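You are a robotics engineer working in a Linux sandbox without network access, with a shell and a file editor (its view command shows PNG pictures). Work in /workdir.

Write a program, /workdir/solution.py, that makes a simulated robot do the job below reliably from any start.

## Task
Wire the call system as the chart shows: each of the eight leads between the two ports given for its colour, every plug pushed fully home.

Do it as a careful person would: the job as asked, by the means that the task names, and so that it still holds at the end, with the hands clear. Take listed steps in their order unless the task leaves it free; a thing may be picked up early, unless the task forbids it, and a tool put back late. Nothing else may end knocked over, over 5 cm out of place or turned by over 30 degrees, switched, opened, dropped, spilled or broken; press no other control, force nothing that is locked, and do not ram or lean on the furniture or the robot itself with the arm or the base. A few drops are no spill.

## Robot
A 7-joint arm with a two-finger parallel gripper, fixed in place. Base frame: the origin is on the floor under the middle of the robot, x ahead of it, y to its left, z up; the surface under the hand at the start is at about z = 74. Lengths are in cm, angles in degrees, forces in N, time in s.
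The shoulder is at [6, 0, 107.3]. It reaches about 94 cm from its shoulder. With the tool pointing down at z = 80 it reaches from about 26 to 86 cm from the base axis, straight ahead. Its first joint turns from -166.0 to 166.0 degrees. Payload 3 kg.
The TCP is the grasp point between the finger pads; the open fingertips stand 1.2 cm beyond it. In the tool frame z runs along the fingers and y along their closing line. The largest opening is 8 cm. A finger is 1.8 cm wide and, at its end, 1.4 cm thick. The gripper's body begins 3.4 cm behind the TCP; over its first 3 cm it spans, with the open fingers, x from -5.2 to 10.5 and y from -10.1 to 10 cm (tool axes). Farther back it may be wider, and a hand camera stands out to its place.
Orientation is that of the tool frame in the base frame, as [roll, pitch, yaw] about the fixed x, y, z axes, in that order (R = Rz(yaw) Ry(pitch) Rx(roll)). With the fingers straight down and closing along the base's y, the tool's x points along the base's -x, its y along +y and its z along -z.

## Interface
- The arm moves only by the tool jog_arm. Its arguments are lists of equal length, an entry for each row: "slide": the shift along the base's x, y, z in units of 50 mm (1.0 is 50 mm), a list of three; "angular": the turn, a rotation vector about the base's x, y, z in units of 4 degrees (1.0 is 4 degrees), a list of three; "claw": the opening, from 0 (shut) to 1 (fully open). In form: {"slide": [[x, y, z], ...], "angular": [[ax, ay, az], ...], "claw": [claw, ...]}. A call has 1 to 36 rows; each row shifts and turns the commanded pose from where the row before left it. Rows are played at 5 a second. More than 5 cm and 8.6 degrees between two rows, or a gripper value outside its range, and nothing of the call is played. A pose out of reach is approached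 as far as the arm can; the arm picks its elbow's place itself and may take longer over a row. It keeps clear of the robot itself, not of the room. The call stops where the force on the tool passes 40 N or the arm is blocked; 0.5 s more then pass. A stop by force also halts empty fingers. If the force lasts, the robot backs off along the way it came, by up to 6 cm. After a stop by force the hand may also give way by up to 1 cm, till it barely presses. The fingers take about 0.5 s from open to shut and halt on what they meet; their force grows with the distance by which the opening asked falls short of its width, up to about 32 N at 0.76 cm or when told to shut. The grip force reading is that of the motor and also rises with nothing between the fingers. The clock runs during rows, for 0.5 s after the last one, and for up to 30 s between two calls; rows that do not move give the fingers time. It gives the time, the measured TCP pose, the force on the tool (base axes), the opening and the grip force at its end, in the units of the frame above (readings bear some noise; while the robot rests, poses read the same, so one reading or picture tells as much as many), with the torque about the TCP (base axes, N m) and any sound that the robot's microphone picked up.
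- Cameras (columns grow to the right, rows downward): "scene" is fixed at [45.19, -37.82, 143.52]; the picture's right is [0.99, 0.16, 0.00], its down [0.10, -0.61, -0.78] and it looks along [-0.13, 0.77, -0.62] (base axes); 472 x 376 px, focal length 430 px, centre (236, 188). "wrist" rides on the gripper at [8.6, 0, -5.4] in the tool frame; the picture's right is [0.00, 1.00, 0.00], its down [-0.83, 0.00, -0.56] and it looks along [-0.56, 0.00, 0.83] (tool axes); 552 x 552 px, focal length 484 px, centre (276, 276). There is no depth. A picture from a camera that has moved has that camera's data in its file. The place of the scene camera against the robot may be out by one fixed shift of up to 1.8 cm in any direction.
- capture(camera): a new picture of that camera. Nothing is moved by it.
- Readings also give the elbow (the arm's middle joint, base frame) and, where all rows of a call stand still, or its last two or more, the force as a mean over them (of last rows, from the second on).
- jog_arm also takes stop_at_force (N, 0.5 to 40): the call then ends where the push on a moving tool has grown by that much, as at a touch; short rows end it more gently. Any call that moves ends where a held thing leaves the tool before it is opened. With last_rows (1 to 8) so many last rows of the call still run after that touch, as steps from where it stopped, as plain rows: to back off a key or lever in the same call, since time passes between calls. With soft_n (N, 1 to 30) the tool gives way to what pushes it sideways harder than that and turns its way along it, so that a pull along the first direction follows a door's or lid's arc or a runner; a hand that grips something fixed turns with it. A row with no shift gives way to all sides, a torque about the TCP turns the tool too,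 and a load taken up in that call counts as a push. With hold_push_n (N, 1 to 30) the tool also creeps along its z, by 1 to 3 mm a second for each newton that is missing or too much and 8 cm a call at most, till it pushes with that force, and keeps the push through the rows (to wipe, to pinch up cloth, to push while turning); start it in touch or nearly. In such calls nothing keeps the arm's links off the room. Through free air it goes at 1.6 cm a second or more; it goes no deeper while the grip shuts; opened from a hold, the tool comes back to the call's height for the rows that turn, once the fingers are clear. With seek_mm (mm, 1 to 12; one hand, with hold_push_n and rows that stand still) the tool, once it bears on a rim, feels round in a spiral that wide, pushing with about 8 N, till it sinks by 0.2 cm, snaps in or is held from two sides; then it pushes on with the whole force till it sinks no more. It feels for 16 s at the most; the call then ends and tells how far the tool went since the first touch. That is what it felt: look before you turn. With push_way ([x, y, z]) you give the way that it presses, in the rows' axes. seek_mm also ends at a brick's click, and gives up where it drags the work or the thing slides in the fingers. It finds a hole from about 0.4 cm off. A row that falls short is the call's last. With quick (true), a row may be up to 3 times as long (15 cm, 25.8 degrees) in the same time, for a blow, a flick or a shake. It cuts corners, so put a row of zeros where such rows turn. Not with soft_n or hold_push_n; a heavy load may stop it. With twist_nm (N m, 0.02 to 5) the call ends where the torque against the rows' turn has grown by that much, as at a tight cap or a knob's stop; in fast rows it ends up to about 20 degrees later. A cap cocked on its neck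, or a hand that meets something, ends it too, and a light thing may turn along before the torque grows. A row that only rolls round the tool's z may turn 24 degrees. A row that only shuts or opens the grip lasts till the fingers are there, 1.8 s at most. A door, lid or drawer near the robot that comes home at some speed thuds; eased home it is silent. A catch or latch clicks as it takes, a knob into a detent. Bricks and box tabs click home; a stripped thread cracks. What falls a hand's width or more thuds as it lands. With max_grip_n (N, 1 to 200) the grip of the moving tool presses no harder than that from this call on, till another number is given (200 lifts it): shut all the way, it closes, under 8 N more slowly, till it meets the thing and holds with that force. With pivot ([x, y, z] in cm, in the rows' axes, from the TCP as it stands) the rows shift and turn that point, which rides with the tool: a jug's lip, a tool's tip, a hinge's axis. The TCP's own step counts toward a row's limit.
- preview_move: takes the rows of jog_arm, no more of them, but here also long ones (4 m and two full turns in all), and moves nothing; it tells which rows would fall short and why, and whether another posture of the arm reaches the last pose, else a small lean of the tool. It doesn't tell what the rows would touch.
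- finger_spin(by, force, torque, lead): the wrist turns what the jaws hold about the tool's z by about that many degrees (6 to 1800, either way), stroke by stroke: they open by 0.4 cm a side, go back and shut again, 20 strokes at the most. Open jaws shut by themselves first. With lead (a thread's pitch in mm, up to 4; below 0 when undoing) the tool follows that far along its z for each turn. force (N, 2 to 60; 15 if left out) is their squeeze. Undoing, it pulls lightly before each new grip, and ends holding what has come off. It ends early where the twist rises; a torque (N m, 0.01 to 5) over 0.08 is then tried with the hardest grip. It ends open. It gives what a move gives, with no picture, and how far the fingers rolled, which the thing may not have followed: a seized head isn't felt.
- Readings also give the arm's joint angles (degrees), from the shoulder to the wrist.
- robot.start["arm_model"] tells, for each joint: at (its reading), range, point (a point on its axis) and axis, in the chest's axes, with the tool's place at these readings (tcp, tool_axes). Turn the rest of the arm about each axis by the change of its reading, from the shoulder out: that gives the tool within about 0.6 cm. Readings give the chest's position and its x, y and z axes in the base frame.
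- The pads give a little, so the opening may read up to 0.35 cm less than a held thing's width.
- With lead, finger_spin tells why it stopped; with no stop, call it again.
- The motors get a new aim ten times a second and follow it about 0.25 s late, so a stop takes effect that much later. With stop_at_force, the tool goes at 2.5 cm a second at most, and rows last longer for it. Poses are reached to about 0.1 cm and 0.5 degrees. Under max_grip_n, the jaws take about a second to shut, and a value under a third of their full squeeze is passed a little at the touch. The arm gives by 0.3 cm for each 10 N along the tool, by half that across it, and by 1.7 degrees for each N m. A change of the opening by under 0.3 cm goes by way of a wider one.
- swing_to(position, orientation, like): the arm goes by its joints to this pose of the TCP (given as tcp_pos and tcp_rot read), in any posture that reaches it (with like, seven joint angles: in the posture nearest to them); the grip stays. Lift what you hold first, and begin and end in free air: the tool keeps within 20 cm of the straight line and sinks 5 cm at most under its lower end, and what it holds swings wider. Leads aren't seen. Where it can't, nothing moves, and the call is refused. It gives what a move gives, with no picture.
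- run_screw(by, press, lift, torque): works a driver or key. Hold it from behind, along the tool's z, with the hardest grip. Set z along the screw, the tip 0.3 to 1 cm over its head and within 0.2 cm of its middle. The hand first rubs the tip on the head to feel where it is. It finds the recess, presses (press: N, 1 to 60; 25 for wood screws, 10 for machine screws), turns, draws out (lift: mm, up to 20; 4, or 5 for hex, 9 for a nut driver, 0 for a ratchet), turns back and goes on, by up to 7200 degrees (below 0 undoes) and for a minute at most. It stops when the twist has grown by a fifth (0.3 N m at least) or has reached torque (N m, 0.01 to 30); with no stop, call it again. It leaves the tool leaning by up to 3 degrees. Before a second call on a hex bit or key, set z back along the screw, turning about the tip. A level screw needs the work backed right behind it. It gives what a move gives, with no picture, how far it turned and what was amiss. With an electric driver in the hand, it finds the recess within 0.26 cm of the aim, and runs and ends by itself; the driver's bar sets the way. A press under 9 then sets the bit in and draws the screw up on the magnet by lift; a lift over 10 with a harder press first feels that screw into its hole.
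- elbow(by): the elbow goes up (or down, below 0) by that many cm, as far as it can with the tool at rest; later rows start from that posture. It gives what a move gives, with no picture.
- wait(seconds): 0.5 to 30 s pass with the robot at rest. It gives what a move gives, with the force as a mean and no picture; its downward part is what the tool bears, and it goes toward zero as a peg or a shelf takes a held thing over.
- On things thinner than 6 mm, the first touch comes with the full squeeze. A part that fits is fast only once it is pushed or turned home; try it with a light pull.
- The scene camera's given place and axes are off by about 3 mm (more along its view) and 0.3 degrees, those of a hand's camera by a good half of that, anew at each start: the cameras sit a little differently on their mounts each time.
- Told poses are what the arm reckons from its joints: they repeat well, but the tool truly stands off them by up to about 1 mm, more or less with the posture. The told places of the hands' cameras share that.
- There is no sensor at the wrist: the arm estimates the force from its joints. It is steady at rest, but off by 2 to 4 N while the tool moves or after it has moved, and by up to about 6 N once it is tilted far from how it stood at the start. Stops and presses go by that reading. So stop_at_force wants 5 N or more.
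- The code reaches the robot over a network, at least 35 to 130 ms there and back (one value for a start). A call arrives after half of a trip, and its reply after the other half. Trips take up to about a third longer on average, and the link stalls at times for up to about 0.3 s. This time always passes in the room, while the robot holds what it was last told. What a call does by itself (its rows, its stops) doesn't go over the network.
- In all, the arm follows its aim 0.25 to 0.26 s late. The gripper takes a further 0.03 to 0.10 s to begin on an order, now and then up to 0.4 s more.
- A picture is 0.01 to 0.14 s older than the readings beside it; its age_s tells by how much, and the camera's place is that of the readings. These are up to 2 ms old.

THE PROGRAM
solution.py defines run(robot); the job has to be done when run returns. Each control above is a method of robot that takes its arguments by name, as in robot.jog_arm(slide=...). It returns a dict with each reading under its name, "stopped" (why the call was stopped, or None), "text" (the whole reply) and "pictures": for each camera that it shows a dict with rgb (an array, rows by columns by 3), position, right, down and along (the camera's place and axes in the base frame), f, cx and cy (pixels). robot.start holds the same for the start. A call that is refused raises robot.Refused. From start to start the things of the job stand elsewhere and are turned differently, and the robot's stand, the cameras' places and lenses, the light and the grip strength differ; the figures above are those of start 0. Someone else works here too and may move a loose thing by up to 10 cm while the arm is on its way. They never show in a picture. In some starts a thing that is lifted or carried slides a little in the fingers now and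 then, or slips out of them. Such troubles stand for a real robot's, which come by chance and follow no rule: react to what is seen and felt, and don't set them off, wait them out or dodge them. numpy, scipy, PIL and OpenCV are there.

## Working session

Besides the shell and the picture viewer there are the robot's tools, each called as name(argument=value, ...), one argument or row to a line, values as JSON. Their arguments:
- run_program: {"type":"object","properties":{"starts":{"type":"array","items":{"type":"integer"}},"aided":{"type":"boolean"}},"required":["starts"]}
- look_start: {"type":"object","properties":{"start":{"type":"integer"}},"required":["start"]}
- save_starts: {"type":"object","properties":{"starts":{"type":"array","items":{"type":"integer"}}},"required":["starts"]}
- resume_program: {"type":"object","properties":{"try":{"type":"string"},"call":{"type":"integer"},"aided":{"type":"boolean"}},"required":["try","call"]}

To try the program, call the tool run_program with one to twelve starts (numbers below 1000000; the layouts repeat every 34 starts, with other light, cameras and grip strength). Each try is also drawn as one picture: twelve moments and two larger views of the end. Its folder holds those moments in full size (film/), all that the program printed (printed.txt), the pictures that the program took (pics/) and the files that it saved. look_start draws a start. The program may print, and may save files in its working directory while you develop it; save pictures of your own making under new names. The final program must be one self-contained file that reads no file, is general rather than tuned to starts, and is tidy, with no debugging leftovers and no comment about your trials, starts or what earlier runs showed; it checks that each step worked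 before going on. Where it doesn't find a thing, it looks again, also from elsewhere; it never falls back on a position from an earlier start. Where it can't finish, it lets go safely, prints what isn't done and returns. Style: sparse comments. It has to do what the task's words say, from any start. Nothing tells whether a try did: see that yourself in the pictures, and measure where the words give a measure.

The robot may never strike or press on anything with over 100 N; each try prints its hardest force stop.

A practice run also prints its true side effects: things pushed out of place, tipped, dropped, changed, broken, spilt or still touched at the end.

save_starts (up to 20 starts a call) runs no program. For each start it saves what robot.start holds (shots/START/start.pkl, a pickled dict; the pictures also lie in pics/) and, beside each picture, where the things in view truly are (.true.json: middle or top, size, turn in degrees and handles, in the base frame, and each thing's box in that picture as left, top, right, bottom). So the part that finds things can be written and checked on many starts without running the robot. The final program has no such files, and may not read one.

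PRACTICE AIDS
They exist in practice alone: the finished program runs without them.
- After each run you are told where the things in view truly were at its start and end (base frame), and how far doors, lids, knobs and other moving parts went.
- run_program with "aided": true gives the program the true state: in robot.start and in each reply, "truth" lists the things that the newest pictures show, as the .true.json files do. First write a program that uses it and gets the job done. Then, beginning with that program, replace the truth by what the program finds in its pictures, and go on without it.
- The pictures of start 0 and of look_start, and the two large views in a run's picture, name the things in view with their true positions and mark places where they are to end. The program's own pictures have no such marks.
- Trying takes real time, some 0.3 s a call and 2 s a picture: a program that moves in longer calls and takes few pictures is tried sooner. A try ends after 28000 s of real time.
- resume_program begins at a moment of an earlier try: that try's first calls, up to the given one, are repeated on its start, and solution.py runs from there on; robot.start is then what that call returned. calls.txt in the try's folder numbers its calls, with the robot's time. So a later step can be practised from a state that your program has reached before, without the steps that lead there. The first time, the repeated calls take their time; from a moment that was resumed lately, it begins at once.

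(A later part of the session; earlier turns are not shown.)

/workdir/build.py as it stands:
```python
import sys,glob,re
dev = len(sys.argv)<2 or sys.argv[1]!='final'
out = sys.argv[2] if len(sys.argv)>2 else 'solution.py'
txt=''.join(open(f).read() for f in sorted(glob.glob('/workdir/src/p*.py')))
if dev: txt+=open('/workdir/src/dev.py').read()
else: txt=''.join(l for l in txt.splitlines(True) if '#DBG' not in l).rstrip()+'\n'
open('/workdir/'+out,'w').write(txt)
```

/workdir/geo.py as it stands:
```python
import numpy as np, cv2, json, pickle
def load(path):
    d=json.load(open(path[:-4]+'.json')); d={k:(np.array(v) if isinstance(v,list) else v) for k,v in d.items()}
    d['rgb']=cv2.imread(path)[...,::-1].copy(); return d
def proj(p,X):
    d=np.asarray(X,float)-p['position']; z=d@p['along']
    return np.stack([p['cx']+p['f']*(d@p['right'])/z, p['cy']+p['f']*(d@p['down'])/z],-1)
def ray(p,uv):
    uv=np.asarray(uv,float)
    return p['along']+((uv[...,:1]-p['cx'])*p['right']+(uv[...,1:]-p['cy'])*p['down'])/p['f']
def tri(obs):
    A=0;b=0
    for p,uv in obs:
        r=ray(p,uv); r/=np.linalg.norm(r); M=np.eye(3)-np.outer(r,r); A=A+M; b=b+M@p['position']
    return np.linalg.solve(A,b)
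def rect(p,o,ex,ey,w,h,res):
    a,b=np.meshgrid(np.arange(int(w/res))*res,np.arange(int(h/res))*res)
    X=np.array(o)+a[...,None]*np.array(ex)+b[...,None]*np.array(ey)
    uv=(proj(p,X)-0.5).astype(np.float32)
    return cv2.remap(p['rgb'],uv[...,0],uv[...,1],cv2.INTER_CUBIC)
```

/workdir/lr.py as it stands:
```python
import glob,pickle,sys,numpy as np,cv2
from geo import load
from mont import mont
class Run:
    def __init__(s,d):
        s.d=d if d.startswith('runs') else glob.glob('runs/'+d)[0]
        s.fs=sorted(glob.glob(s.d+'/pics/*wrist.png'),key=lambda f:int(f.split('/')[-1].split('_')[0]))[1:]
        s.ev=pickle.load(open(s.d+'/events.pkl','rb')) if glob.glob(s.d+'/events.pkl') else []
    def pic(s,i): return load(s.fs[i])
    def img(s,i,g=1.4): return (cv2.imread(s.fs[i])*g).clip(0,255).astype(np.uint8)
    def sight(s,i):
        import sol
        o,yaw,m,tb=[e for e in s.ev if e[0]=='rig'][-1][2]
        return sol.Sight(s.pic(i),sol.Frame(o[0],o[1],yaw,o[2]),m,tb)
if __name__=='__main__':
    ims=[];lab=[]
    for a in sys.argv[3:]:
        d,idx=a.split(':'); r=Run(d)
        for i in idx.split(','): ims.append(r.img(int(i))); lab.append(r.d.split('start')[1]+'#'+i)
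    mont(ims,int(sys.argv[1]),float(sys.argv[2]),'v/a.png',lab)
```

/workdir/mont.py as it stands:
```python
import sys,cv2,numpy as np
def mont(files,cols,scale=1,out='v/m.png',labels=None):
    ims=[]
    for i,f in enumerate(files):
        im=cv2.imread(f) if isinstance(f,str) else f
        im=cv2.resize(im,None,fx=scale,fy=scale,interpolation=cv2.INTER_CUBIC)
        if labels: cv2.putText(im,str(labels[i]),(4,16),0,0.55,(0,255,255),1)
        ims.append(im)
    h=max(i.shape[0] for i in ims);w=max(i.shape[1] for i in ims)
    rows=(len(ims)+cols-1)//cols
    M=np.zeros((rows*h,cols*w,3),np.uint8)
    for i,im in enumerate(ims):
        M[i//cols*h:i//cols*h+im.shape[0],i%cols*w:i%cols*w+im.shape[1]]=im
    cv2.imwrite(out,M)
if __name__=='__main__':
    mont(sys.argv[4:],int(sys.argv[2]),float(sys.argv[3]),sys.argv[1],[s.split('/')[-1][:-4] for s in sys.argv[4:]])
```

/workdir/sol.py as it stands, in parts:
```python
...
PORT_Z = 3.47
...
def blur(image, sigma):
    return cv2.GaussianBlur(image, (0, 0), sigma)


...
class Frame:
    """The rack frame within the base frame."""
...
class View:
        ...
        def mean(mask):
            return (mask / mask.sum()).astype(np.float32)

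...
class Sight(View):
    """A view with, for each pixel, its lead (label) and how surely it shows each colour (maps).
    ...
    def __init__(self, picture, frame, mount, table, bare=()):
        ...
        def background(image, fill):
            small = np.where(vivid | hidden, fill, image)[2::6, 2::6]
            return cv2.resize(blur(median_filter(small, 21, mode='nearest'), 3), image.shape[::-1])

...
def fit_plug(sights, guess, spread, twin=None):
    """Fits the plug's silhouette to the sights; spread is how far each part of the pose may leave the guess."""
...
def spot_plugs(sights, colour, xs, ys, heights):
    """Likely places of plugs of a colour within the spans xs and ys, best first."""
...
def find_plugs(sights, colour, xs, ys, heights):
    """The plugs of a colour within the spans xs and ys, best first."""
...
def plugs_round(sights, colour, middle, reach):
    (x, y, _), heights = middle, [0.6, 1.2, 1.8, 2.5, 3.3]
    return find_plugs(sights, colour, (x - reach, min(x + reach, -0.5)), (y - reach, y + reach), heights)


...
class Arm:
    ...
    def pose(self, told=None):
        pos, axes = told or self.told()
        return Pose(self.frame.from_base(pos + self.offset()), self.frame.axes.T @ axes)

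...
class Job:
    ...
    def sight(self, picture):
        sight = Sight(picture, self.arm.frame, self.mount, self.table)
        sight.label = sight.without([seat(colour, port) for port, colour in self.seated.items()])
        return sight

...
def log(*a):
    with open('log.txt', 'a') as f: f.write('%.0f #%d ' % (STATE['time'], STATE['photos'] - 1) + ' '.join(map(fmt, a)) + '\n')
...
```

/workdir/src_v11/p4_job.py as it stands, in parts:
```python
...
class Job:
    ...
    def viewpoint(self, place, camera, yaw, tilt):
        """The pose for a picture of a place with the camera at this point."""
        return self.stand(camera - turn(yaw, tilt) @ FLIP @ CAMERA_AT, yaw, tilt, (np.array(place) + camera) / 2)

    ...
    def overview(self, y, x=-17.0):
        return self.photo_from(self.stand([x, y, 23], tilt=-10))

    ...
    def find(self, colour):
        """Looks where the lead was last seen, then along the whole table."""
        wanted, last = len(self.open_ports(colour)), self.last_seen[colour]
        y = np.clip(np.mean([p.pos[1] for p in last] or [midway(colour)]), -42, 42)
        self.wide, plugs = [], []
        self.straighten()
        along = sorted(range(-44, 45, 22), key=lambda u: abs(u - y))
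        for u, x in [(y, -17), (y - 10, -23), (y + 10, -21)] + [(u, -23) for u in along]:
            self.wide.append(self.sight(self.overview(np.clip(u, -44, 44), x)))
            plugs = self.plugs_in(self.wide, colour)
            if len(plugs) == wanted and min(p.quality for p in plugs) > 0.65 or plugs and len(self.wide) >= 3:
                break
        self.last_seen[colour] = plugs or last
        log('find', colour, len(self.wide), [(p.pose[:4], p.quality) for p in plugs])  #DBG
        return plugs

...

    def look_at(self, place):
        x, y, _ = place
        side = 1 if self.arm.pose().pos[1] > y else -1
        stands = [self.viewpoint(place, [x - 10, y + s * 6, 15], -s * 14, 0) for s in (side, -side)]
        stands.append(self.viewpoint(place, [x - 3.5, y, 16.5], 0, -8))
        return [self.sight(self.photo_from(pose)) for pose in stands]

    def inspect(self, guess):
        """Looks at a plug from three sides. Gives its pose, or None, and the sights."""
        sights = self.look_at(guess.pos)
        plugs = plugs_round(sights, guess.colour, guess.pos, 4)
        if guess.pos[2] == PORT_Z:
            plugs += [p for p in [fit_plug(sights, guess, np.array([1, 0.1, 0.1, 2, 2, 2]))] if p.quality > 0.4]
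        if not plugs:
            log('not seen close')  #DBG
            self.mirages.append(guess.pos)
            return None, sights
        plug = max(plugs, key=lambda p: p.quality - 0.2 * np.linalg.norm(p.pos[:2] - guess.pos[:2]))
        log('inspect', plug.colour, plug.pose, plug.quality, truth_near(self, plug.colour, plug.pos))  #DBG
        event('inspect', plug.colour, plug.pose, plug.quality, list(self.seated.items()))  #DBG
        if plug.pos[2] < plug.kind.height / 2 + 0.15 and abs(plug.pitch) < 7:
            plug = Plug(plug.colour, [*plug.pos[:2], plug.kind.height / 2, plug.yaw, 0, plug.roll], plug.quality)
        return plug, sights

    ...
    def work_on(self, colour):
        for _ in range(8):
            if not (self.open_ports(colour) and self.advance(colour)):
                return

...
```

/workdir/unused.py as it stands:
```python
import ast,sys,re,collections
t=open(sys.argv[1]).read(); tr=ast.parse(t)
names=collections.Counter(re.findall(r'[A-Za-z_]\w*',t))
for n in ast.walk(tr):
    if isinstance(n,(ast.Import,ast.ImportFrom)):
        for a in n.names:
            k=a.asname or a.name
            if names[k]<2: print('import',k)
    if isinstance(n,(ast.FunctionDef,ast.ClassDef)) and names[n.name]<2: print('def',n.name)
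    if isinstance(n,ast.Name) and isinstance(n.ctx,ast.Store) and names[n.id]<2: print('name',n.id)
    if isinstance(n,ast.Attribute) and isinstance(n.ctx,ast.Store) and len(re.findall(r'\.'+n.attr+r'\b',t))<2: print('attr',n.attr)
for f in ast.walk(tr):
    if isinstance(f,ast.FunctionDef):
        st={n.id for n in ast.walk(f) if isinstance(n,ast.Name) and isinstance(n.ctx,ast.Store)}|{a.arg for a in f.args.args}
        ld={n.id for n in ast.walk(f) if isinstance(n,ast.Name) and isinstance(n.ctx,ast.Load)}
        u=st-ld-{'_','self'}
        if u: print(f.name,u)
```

```bash
cd /workdir && sed -n 268,366p src/p4_job.py; awk '$1>=925 && $1<=1010' runs/049_start305/log.txt | head -40
```

```text
            if not arm.reply['stopped'] and arm.pose().pos[2] > 7:
                return self.straighten(swing=True)
            pull = arm.frame.axes.T @ arm.reply['contact_force']
            log('SNAG', arm.pose().pos, pull)  #DBG
            arm.photo()  #DBG
            if arm.pose().pos[2] > 7:
                arm.feel(shifted(arm.pose(), np.clip(0.5 * pull, -3, 3) * [1, 1, 0]), gap=(0.3, 3)[attempt % 2])

    def take(self, hold, least, most, force=200):
        """Goes to a hold and shuts the fingers. True if what they have is as thick as expected."""
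        arm = self.arm
        above, held = shifted(hold.entry, back=4.5), -1
        if (arm.move(self.stand(above.pos, *angles(above.axes)), above, gap=0.3, rest=2)
                and arm.feel(hold.entry, hold.hover, rest=1)):
            arm.grip(hold.gap)
            arm.feel(hold.pose, rest=1)
            if np.linalg.norm(arm.pose().pos - hold.pose.pos) < 0.35:
                held = arm.grip(0, force)
        log('take', held, arm.pose().pos - hold.pose.pos, arm.reply['contact_force'])  #DBG
        if not least < held < most:
            arm.photo()  #DBG
            self.planner.failures.append(hold.pose.pos)
            self.let_go(hold.gap if held >= 0 else arm.gap)
        return least < held < most

    def lay_down(self, colour, port, skew, tilt, behind, height, gap, depth=9):
        """Lowers what is held while drawing it back. The plug comes to face the rack, turned from a plugged twin."""
        arm = self.arm
        heading = sum(25 * np.sign(PORTS[port][1] - PORTS[name][1]) for name in CHART[colour] if name in self.seated)
        axes = turn(np.clip(heading + skew, -60, 60), tilt)
        start, end = arm.pose().pos, self.free_spot(colour, port, axes, heading, behind, height, depth)
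        self.spots[colour].append(end.pos + behind * turn(heading)[:, 0])
        if not arm.feel(shifted(end, [1, 0, start[2] - height]), shifted(end, 0.5 * UP), force=6, step=0.35):
            pos, axes = arm.pose()
            way = start[:2] - pos[:2]
            end = Pose(np.r_[pos[:2] + 2 * way / max(np.linalg.norm(way), 2), height], axes)
        arm.photo()  #DBG
        arm.feel(end, force=10)
        self.let_go(gap)
        return end.pos + behind * turn(heading)[:, 0]

    def plan_tow(self, plug, sights):
        best = NO_HOLD
        for length in (3.5, 10):
            if best.cost > 1:
                middle = trace(sights, plug, length)[0][-1]
                sights = sights + self.look_at(middle)
                line, seen = trace(sights, plug, length + 5)
                # A hold on both strands will do to get a lead into the open, but doesn't part its plugs.
                penalty = (1.6 if self.tows[plug.colour] else 0.6) * doubled(sights[-1], plug, line)
                hold = self.planner.pinch(plug, line, seen, penalty, self.obstacles(sights, plug, middle), middle)
                log_pinch(plug, hold, line, seen, middle)  #DBG
                best = hold if hold.cost < best.cost else best
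        return best

    def tow(self, plug, hold, port):
        """Draws a plug into the open by its cable, and gives its new place."""
        if not self.take(hold, 0.2, 0.8, force=7.5):
            return plug.pos
        colour, (heading, behind), (yaw, tilt) = plug.colour, hold.detail, angles(hold.pose.axes)
        skew = wrap(yaw - heading)
        self.arm.feel(shifted(self.arm.pose(), 0.8 * UP - 0.8 * turn(heading)[:, 0] * (abs(heading) < 90)))
        # Plugs that are still side by side after a tow have their cable twisted together; hanging undoes that.
        if self.tows[colour] and sum(np.linalg.norm(p.pos - plug.pos) < 2.6 for p in self.last_seen[colour]) > 1:
            self.lift_out(colour, port, np.clip(skew, -60, 60), tilt)
        self.tows[colour] += 1
        return self.lay_down(colour, port, skew, tilt, behind, lowest(hold.pose.axes) + 0.15, 2.8)

    def lift_out(self, colour, port, yaw, lean):
        """Lifts a whole lead out from among the others by the held end, and lowers it on top of them in a loop."""
        side = np.sign(midway(colour) - PORTS[port][1])
        way = [(-12, 0, 30), (-14, 7, CABLE + 13), (-14, 7, CABLE + 1), (-23, 4, 27), (-24, -2, 14)]
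        self.arm.feel(*(self.stand([x, midway(colour) + side * y, z], yaw, lean) for x, y, z in way), force=9)
        log('LIFTED', self.arm.pose().pos)  #DBG
        self.lifted.add(colour)
        self.last_seen[colour] = []

    def take_seated(self, port, off=np.zeros(3)):
        """Grips a plug that is in its port, with its rear end so far off its place. Gives the hold, or None."""
        colour = self.seated.pop(port)
        plug, width = Plug(colour, seat(colour, port).pose + [min(off[0], 0), 0, 0, 0, 0, 0]), kind_of(colour).width
        hold = self.planner.grip(plug, self.obstacles(self.look_at(plug.pos), plug, plug.pos), self.leans(port))
        log_grip(plug, hold)  #DBG
        held = hold.cost < 2 and self.take(hold._replace(gap=hold.gap + 1.5 * abs(off[1])), width - 0.17, width + 0.1)
        self.seated[port] = colour
        return hold if held else None

    def press_home(self, port, off):
        """Squares up a plug that a tug has left askew in its port, and presses it in again."""
        arm = self.arm
        log('PRESS', port)  #DBG
        self.pressed.append(port)
        if self.take_seated(port, off):
            arm.move(shifted(arm.pose(), -0.7 * off[2] * UP), rest=1)
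            arm.jog([np.zeros(6)] * 8, hold_push_n=16, push_way=arm.frame.axes[:, 0].tolist())
            arm.take_stock()
            log('pressed', arm.pose().pos, arm.reply['contact_force'], arm.reply['stopped'])  #DBG
            self.let_go(kind_of(self.seated[port]).width + 1.1)

925 #128 insert True [-0.05 -0.08 -0.08] it sank and bears again, or is h
925 #128 SEATED computer VIDEO 12
937 #129 find white 1 (([-16.71 39.31 0.60 39.85] 0.86) ([-15.24 37.69 0.57 49.79] 0.87))
944 #132 not seen close
949 #135 not seen close
957 #137 find orange 2 (([-10.22 -18.54 0.76 50.44] 0.72))
964 #140 inspect orange [-9.99 -18.35 0.64 49.65 -2.28 -0.74] 0.75 
964 #140 grip 0.93 rel [-0.06 -0.01 1.01] skew 0.00 gap 2.11 lean 6 entry [-1.40 2.42]
975 #140 take 0.00 [0.08 -0.07 0.02] (-1.30 1.80 -0.70)
989 #142 find orange 1 (([-6.19 -21.72 0.60 35.44] 0.84))
996 #145 inspect orange [-6.18 -21.72 0.56 35.57 -1.19 -0.51] 0.81 
996 #145 grip 1.03 rel [-0.48 0.02 1.25] skew -12.00 gap 2.08 lean 6 entry [-0.00 -2.10]
1003 #148 pinch 1.55 [-13.57 -26.92 1.62] [51.57 18.00] gap 2.31 head/behind (31.57 9.10) entry [0.35 -0.61]
1009 #151 pinch 1.38 [-13.17 -26.65 1.62] [33.57 18.00] gap 1.57 head/behind (33.57 8.60) entry [1.05 -1.82]
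```

```bash
cd /workdir && cat > t33.py <<'E'
from lr import *
import sol
r=Run('049_start305')
S=[r.sight(i) for i in (130,131,132)]
ims=[];lab=[]
for i in (129,130,131,132):
    s=r.sight(i)
    ims.append(r.img(i)); lab.append(str(i))
for i in (129,130,131,132):
    s=r.sight(i)
    m=(s.maps['white']*255).astype(np.uint8); im=np.dstack([m]*3); im[s.label==sol.HIDDEN]=(0,0,120)
    ims.append(im); lab.append(str(i))
mont(ims,4,0.8,'v/a.png',lab)
p=sol.find_plugs([r.sight(129)],'white',(-34,-0.5),(20,55),[0.6])
for q in p: print(q.pose,q.quality)
x,y,_=p[0].pos
sp=sol.spot_plugs(S,'white',(x-4,x+4),(y-4,y+4),[0.6,1.2,1.8,2.5,3.3])
for q in sp: print('spot',q.pose,q.quality)
for q in p:
    f=sol.fit_plug(S,q,np.array([1,1,.3,30,8,8]),[o for o in p if o is not q][0]); print('fit',f.pose,f.quality)
E
python3 t33.py
```

```text
[-1.52424311e+01  3.76926014e+01  5.74854516e-01  4.97894101e+01
 -9.70890994e-03  4.98379141e+00] 0.8712984523849868
[-16.71605704  39.30688599   0.60174789  39.76772723   0.62011763
   6.89714345] 0.7826351317231439
fit [-15.07035654  37.73128056   0.58679664  54.42144285  -0.95891851
  74.51844168] 0.5310845307703275
fit [-16.30265248  39.88995263   0.49387374  45.31545009   6.89596505
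  88.14899532] 0.34210792751660124
```

View /workdir/v/a.png

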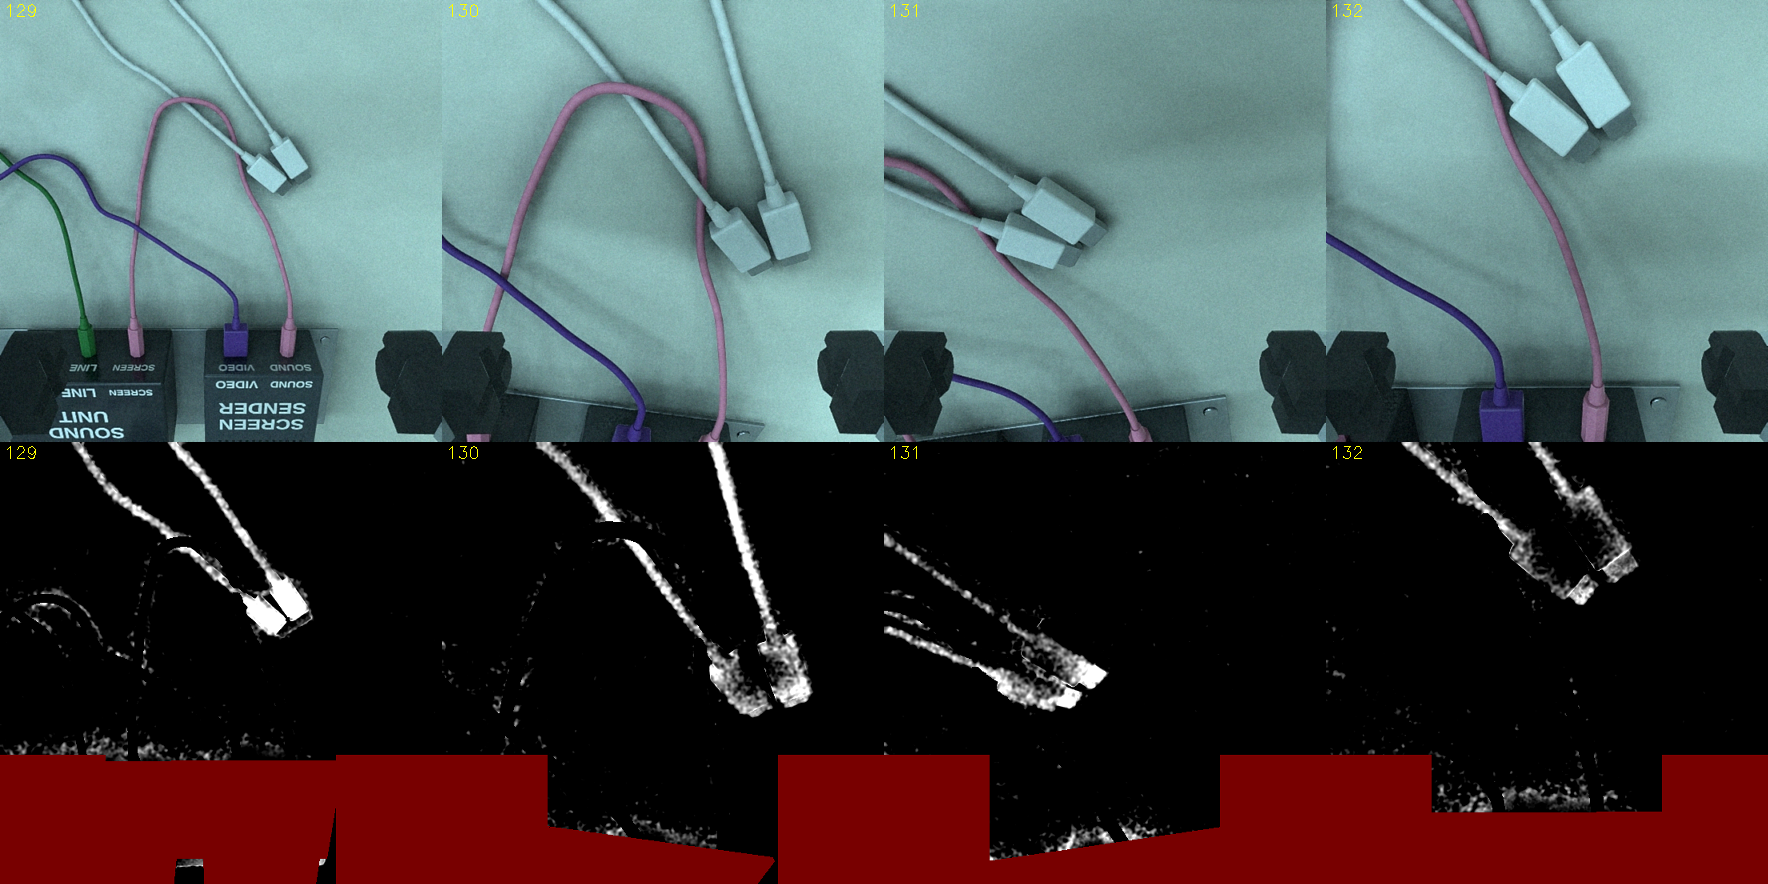

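```bash
cd /workdir && cat > t34.py <<'E'
import sys,glob,re,importlib.util,numpy as np
from multiprocessing import Pool
from lr import Run
src=open('sol.py').read()
old="small = np.where(vivid | hidden, fill, image)[2::6, 2::6]\n            return cv2.resize(blur(median_filter(small, 21, mode='nearest'), 3), image.shape[::-1])"
assert old in src
V={'old':old,
 's8':old.replace('[2::6, 2::6]','[4::8, 4::8]').replace("), 3)","), 2)"),
 's8w25':old.replace('[2::6, 2::6]','[4::8, 4::8]').replace("), 3)","), 2)").replace('21','25'),
 's12':old.replace('[2::6, 2::6]','[6::12, 6::12]').replace("), 3)","), 2)"),
 's8w25r':old.replace('[2::6, 2::6]','[4::8, 4::8]').replace("), 3)","), 2)").replace('21','25').replace("'nearest'","'reflect'"),
}
M={}
for k,v in V.items():
    import types
    m=types.ModuleType(k); exec(compile(src.replace(old,v),k,'exec'),m.__dict__); m.log=lambda *a:None; M[k]=m
jobs=[]
for d in sorted(glob.glob('runs/04[789]_start*')):
    r=Run(d)
    for e in r.ev:
        if e[0]=='inspect' and e[2][0]=='white': jobs.append((d,e[1],e[2][1][:3]))
jobs+= [('runs/049_start305',132,np.array([-15.2,37.7,.6])),('runs/049_start305',135,np.array([-16.7,39.3,.6]))]
def f(j):
    d,i,pos=j; r=Run(d); o,yaw,mo,tb=[e for e in r.ev if e[0]=='rig'][-1][2]; out=[]
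    for k,m in M.items():
        S=[m.Sight(r.pic(n),m.Frame(o[0],o[1],yaw,o[2]),mo,tb) for n in (i-2,i-1,i)]
        ps=m.plugs_round(S,'white',pos,4)
        p=min(ps,key=lambda p:np.linalg.norm(p.pos-pos),default=None)
        out.append((0,9,0) if p is None else (p.quality,np.linalg.norm(p.pos-pos),np.mean([(s.label==m.WHITE).mean() for s in S])))
    return out
if __name__=='__main__':
    print(len(jobs))
    with Pool(4) as P: R=np.array(P.map(f,jobs))
    np.set_printoptions(precision=3,suppress=True,linewidth=160)
    print(list(M)); print('mean q',R[:-2,:,0].mean(0),'min',R[:-2,:,0].min(0),'p10',np.percentile(R[:-2,:,0],10,axis=0)); print('shift>0.15',(R[:-2,:,1]>0.15).sum(0)); print('white area',R[:-2,:,2].mean(0)); print(R[-2:,:,:2].transpose(0,2,1))
    for j,r in zip(jobs,R):
        if r[:,0].min()<0.65 or r[:,1].max()>0.15: print(j[0],j[1],r[:,0],r[:,1])
E
nproc; time OMP_NUM_THREADS=1 python3 t34.py
```

```text
2
105
['old', 's8', 's8w25', 's12', 's8w25r']
mean q [0.805 0.816 0.817 0.816 0.816] min [0.601 0.465 0.475 0.481 0.475] p10 [0.71  0.741 0.742 0.743 0.742]
shift>0.15 [2 0 1 0 1]
white area [0.028 0.028 0.028 0.029 0.028]
[[[0.    0.731 0.841 0.865 0.837]
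  [9.    0.281 0.195 0.074 0.194]]

 [[0.    0.614 0.729 0.738 0.718]
  [9.    0.447 0.29  0.181 0.291]]]
runs/047_start143 129 [0.676 0.77  0.784 0.798 0.784] [0.156 0.122 0.117 0.113 0.117]
runs/047_start167 127 [0.601 0.608 0.607 0.591 0.607] [0.075 0.073 0.07  0.07  0.07 ]
runs/049_start178 128 [0.787 0.79  0.799 0.792 0.799] [0.092 0.093 0.157 0.112 0.156]
runs/049_start187 104 [0.652 0.465 0.475 0.481 0.475] [0.965 0.082 0.077 0.077 0.077]
runs/049_start305 132 [0.    0.731 0.841 0.865 0.837] [9.    0.281 0.195 0.074 0.194]
runs/049_start305 135 [0.    0.614 0.729 0.738 0.718] [9.    0.447 0.29  0.181 0.291]
real	7m0.968s
user	12m48.287s
sys	0m10.328s
```

```bash
cd /workdir && python3 - <<'E'
import re
p='src/p2_see.py'; s=open(p).read()
s=s.replace("[2::6, 2::6]","[6::12, 6::12]").replace("mode='nearest'), 3), image.shape","mode='nearest'), 2), image.shape")
open(p,'w').write(s)
p='src/p4_job.py'; s=open(p).read()
s=s.replace('''    def look_at(self, place):
        x, y, _ = place
        side = 1 if self.arm.pose().pos[1] > y else -1
        stands = [self.viewpoint(place, [x - 10, y + s * 6, 15], -s * 14, 0) for s in (side, -side)]
        stands.append(self.viewpoint(place, [x - 3.5, y, 16.5], 0, -8))
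''','''    def look_at(self, place, far=1.0):
        x, y, _ = place
        side = 1 if self.arm.pose().pos[1] > y else -1
        stands = [self.viewpoint(place, [x - 10 * far, y + s * 6 * far, 15 * far], -s * 14, 0) for s in (side, -side)]
        stands.append(self.viewpoint(place, [x - 3.5 * far, y, 16.5 * far], 0, -8))
''')
s=s.replace('''        sights = self.look_at(guess.pos)
        plugs = plugs_round(sights, guess.colour, guess.pos, 4)
        if guess.pos[2] == PORT_Z:
''','''        for far in (1.0, 1.4):
            sights = self.look_at(guess.pos, far)
            plugs = plugs_round(sights, guess.colour, guess.pos, 4)
            if plugs or guess.quality < 0.6:
                break
            log('FARTHER')  #DBG
        if guess.pos[2] == PORT_Z:
''')
s=s.replace('''        self.last_seen[colour] = plugs or last
''','''        if not plugs:
            self.mirages.clear()
        self.last_seen[colour] = plugs or last
''')
open(p,'w').write(s)
E
git diff --no-index --stat src_v11 src 2>/dev/null | tail -3; cat > exp.py <<'E'
def experiment(job):
    for _ in range(2):
        job.work_on('white')
    job.overview(15, -23)
E
python3 mkexp.py 049_start305 930
```

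```text
['443', '926.5', 's', 'jog_arm'] 12
```

resume_program(
  try="049_start305",
  call=443,
)

```text
start 305: the program ran to its end; ended at 1099 s after 83 calls; force stops 0; side effects: none; picture: runs/050_start305/film.png
truly, at the start (base frame, cm): white lead middle [3.2, 54.0, 74.3]; white plug middle [6.5, 65.7, 74.6], turned -24.0 degrees; white plug middle [10.1, 63.6, 74.6], turned -23.0 degrees; pink lead middle [13.1, 60.9, 74.4]; pink plug middle [19.6, 71.1, 74.6], turned -44.0 degrees; pink plug middle [22.9, 68.3, 74.6], turned -43.0 degrees; purple lead middle [19.1, 53.5, 74.3]; purple plug middle [28.6, 60.9, 74.6], turned -63.0 degrees; purple plug middle [30.6, 57.0, 74.6], turned -63.0 degrees; green lead middle [26.6, 46.4, 74.3]; green plug middle [35.2, 55.2, 74.6], turned -55.0 degrees; green plug middle [37.7, 51.6, 74.6], turned -55.0 degrees; red lead middle [35.0, 34.1, 74.3]; red plug middle [40.8, 44.6, 74.6], turned -39.0 degrees; red plug middle [44.2, 41.9, 74.6], turned -39.0 degrees; blue lead middle [47.2, 25.3, 74.3]
truly, at the end (base frame, cm): white lead middle [27.3, 52.6, 75.8]; white plug middle [30.8, 64.9, 77.6], turned -45.0 degrees; white plug middle [39.8, 55.8, 77.5], turned -45.0 degrees; pink lead middle [12.7, 67.0, 75.5]; pink plug middle [15.8, 80.2, 77.5], turned -45.0 degrees; pink plug middle [25.0, 71.0, 77.5], turned -45.0 degrees; purple lead middle [22.1, 60.8, 76.0]; purple plug middle [18.8, 76.8, 77.5], turned -45.0 degrees; purple plug middle [36.7, 58.9, 77.5], turned -47.0 degrees; green lead middle [27.5, 53.3, 75.6]; green plug middle [28.0, 68.0, 77.5], turned -45.0 degrees; green plug middle [43.0, 53.0, 77.5], turned -46.0 degrees; red lead middle [50.5, 31.0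, 76.1]; blue lead middle [48.8, 29.5, 75.0]; orange lead middle [56.4, 19.4, 75.0]; orange plug middle [50.8, 32.7, 74.7], turned 4.0 degrees
```

```bash
cd /workdir && cp -r src src_v12 && python3 build.py dev && python3 build.py final fin.py && python3 unused.py fin.py; awk 'length>120' fin.py; wc -l fin.py
```

```text
def run
1400 fin.py
```

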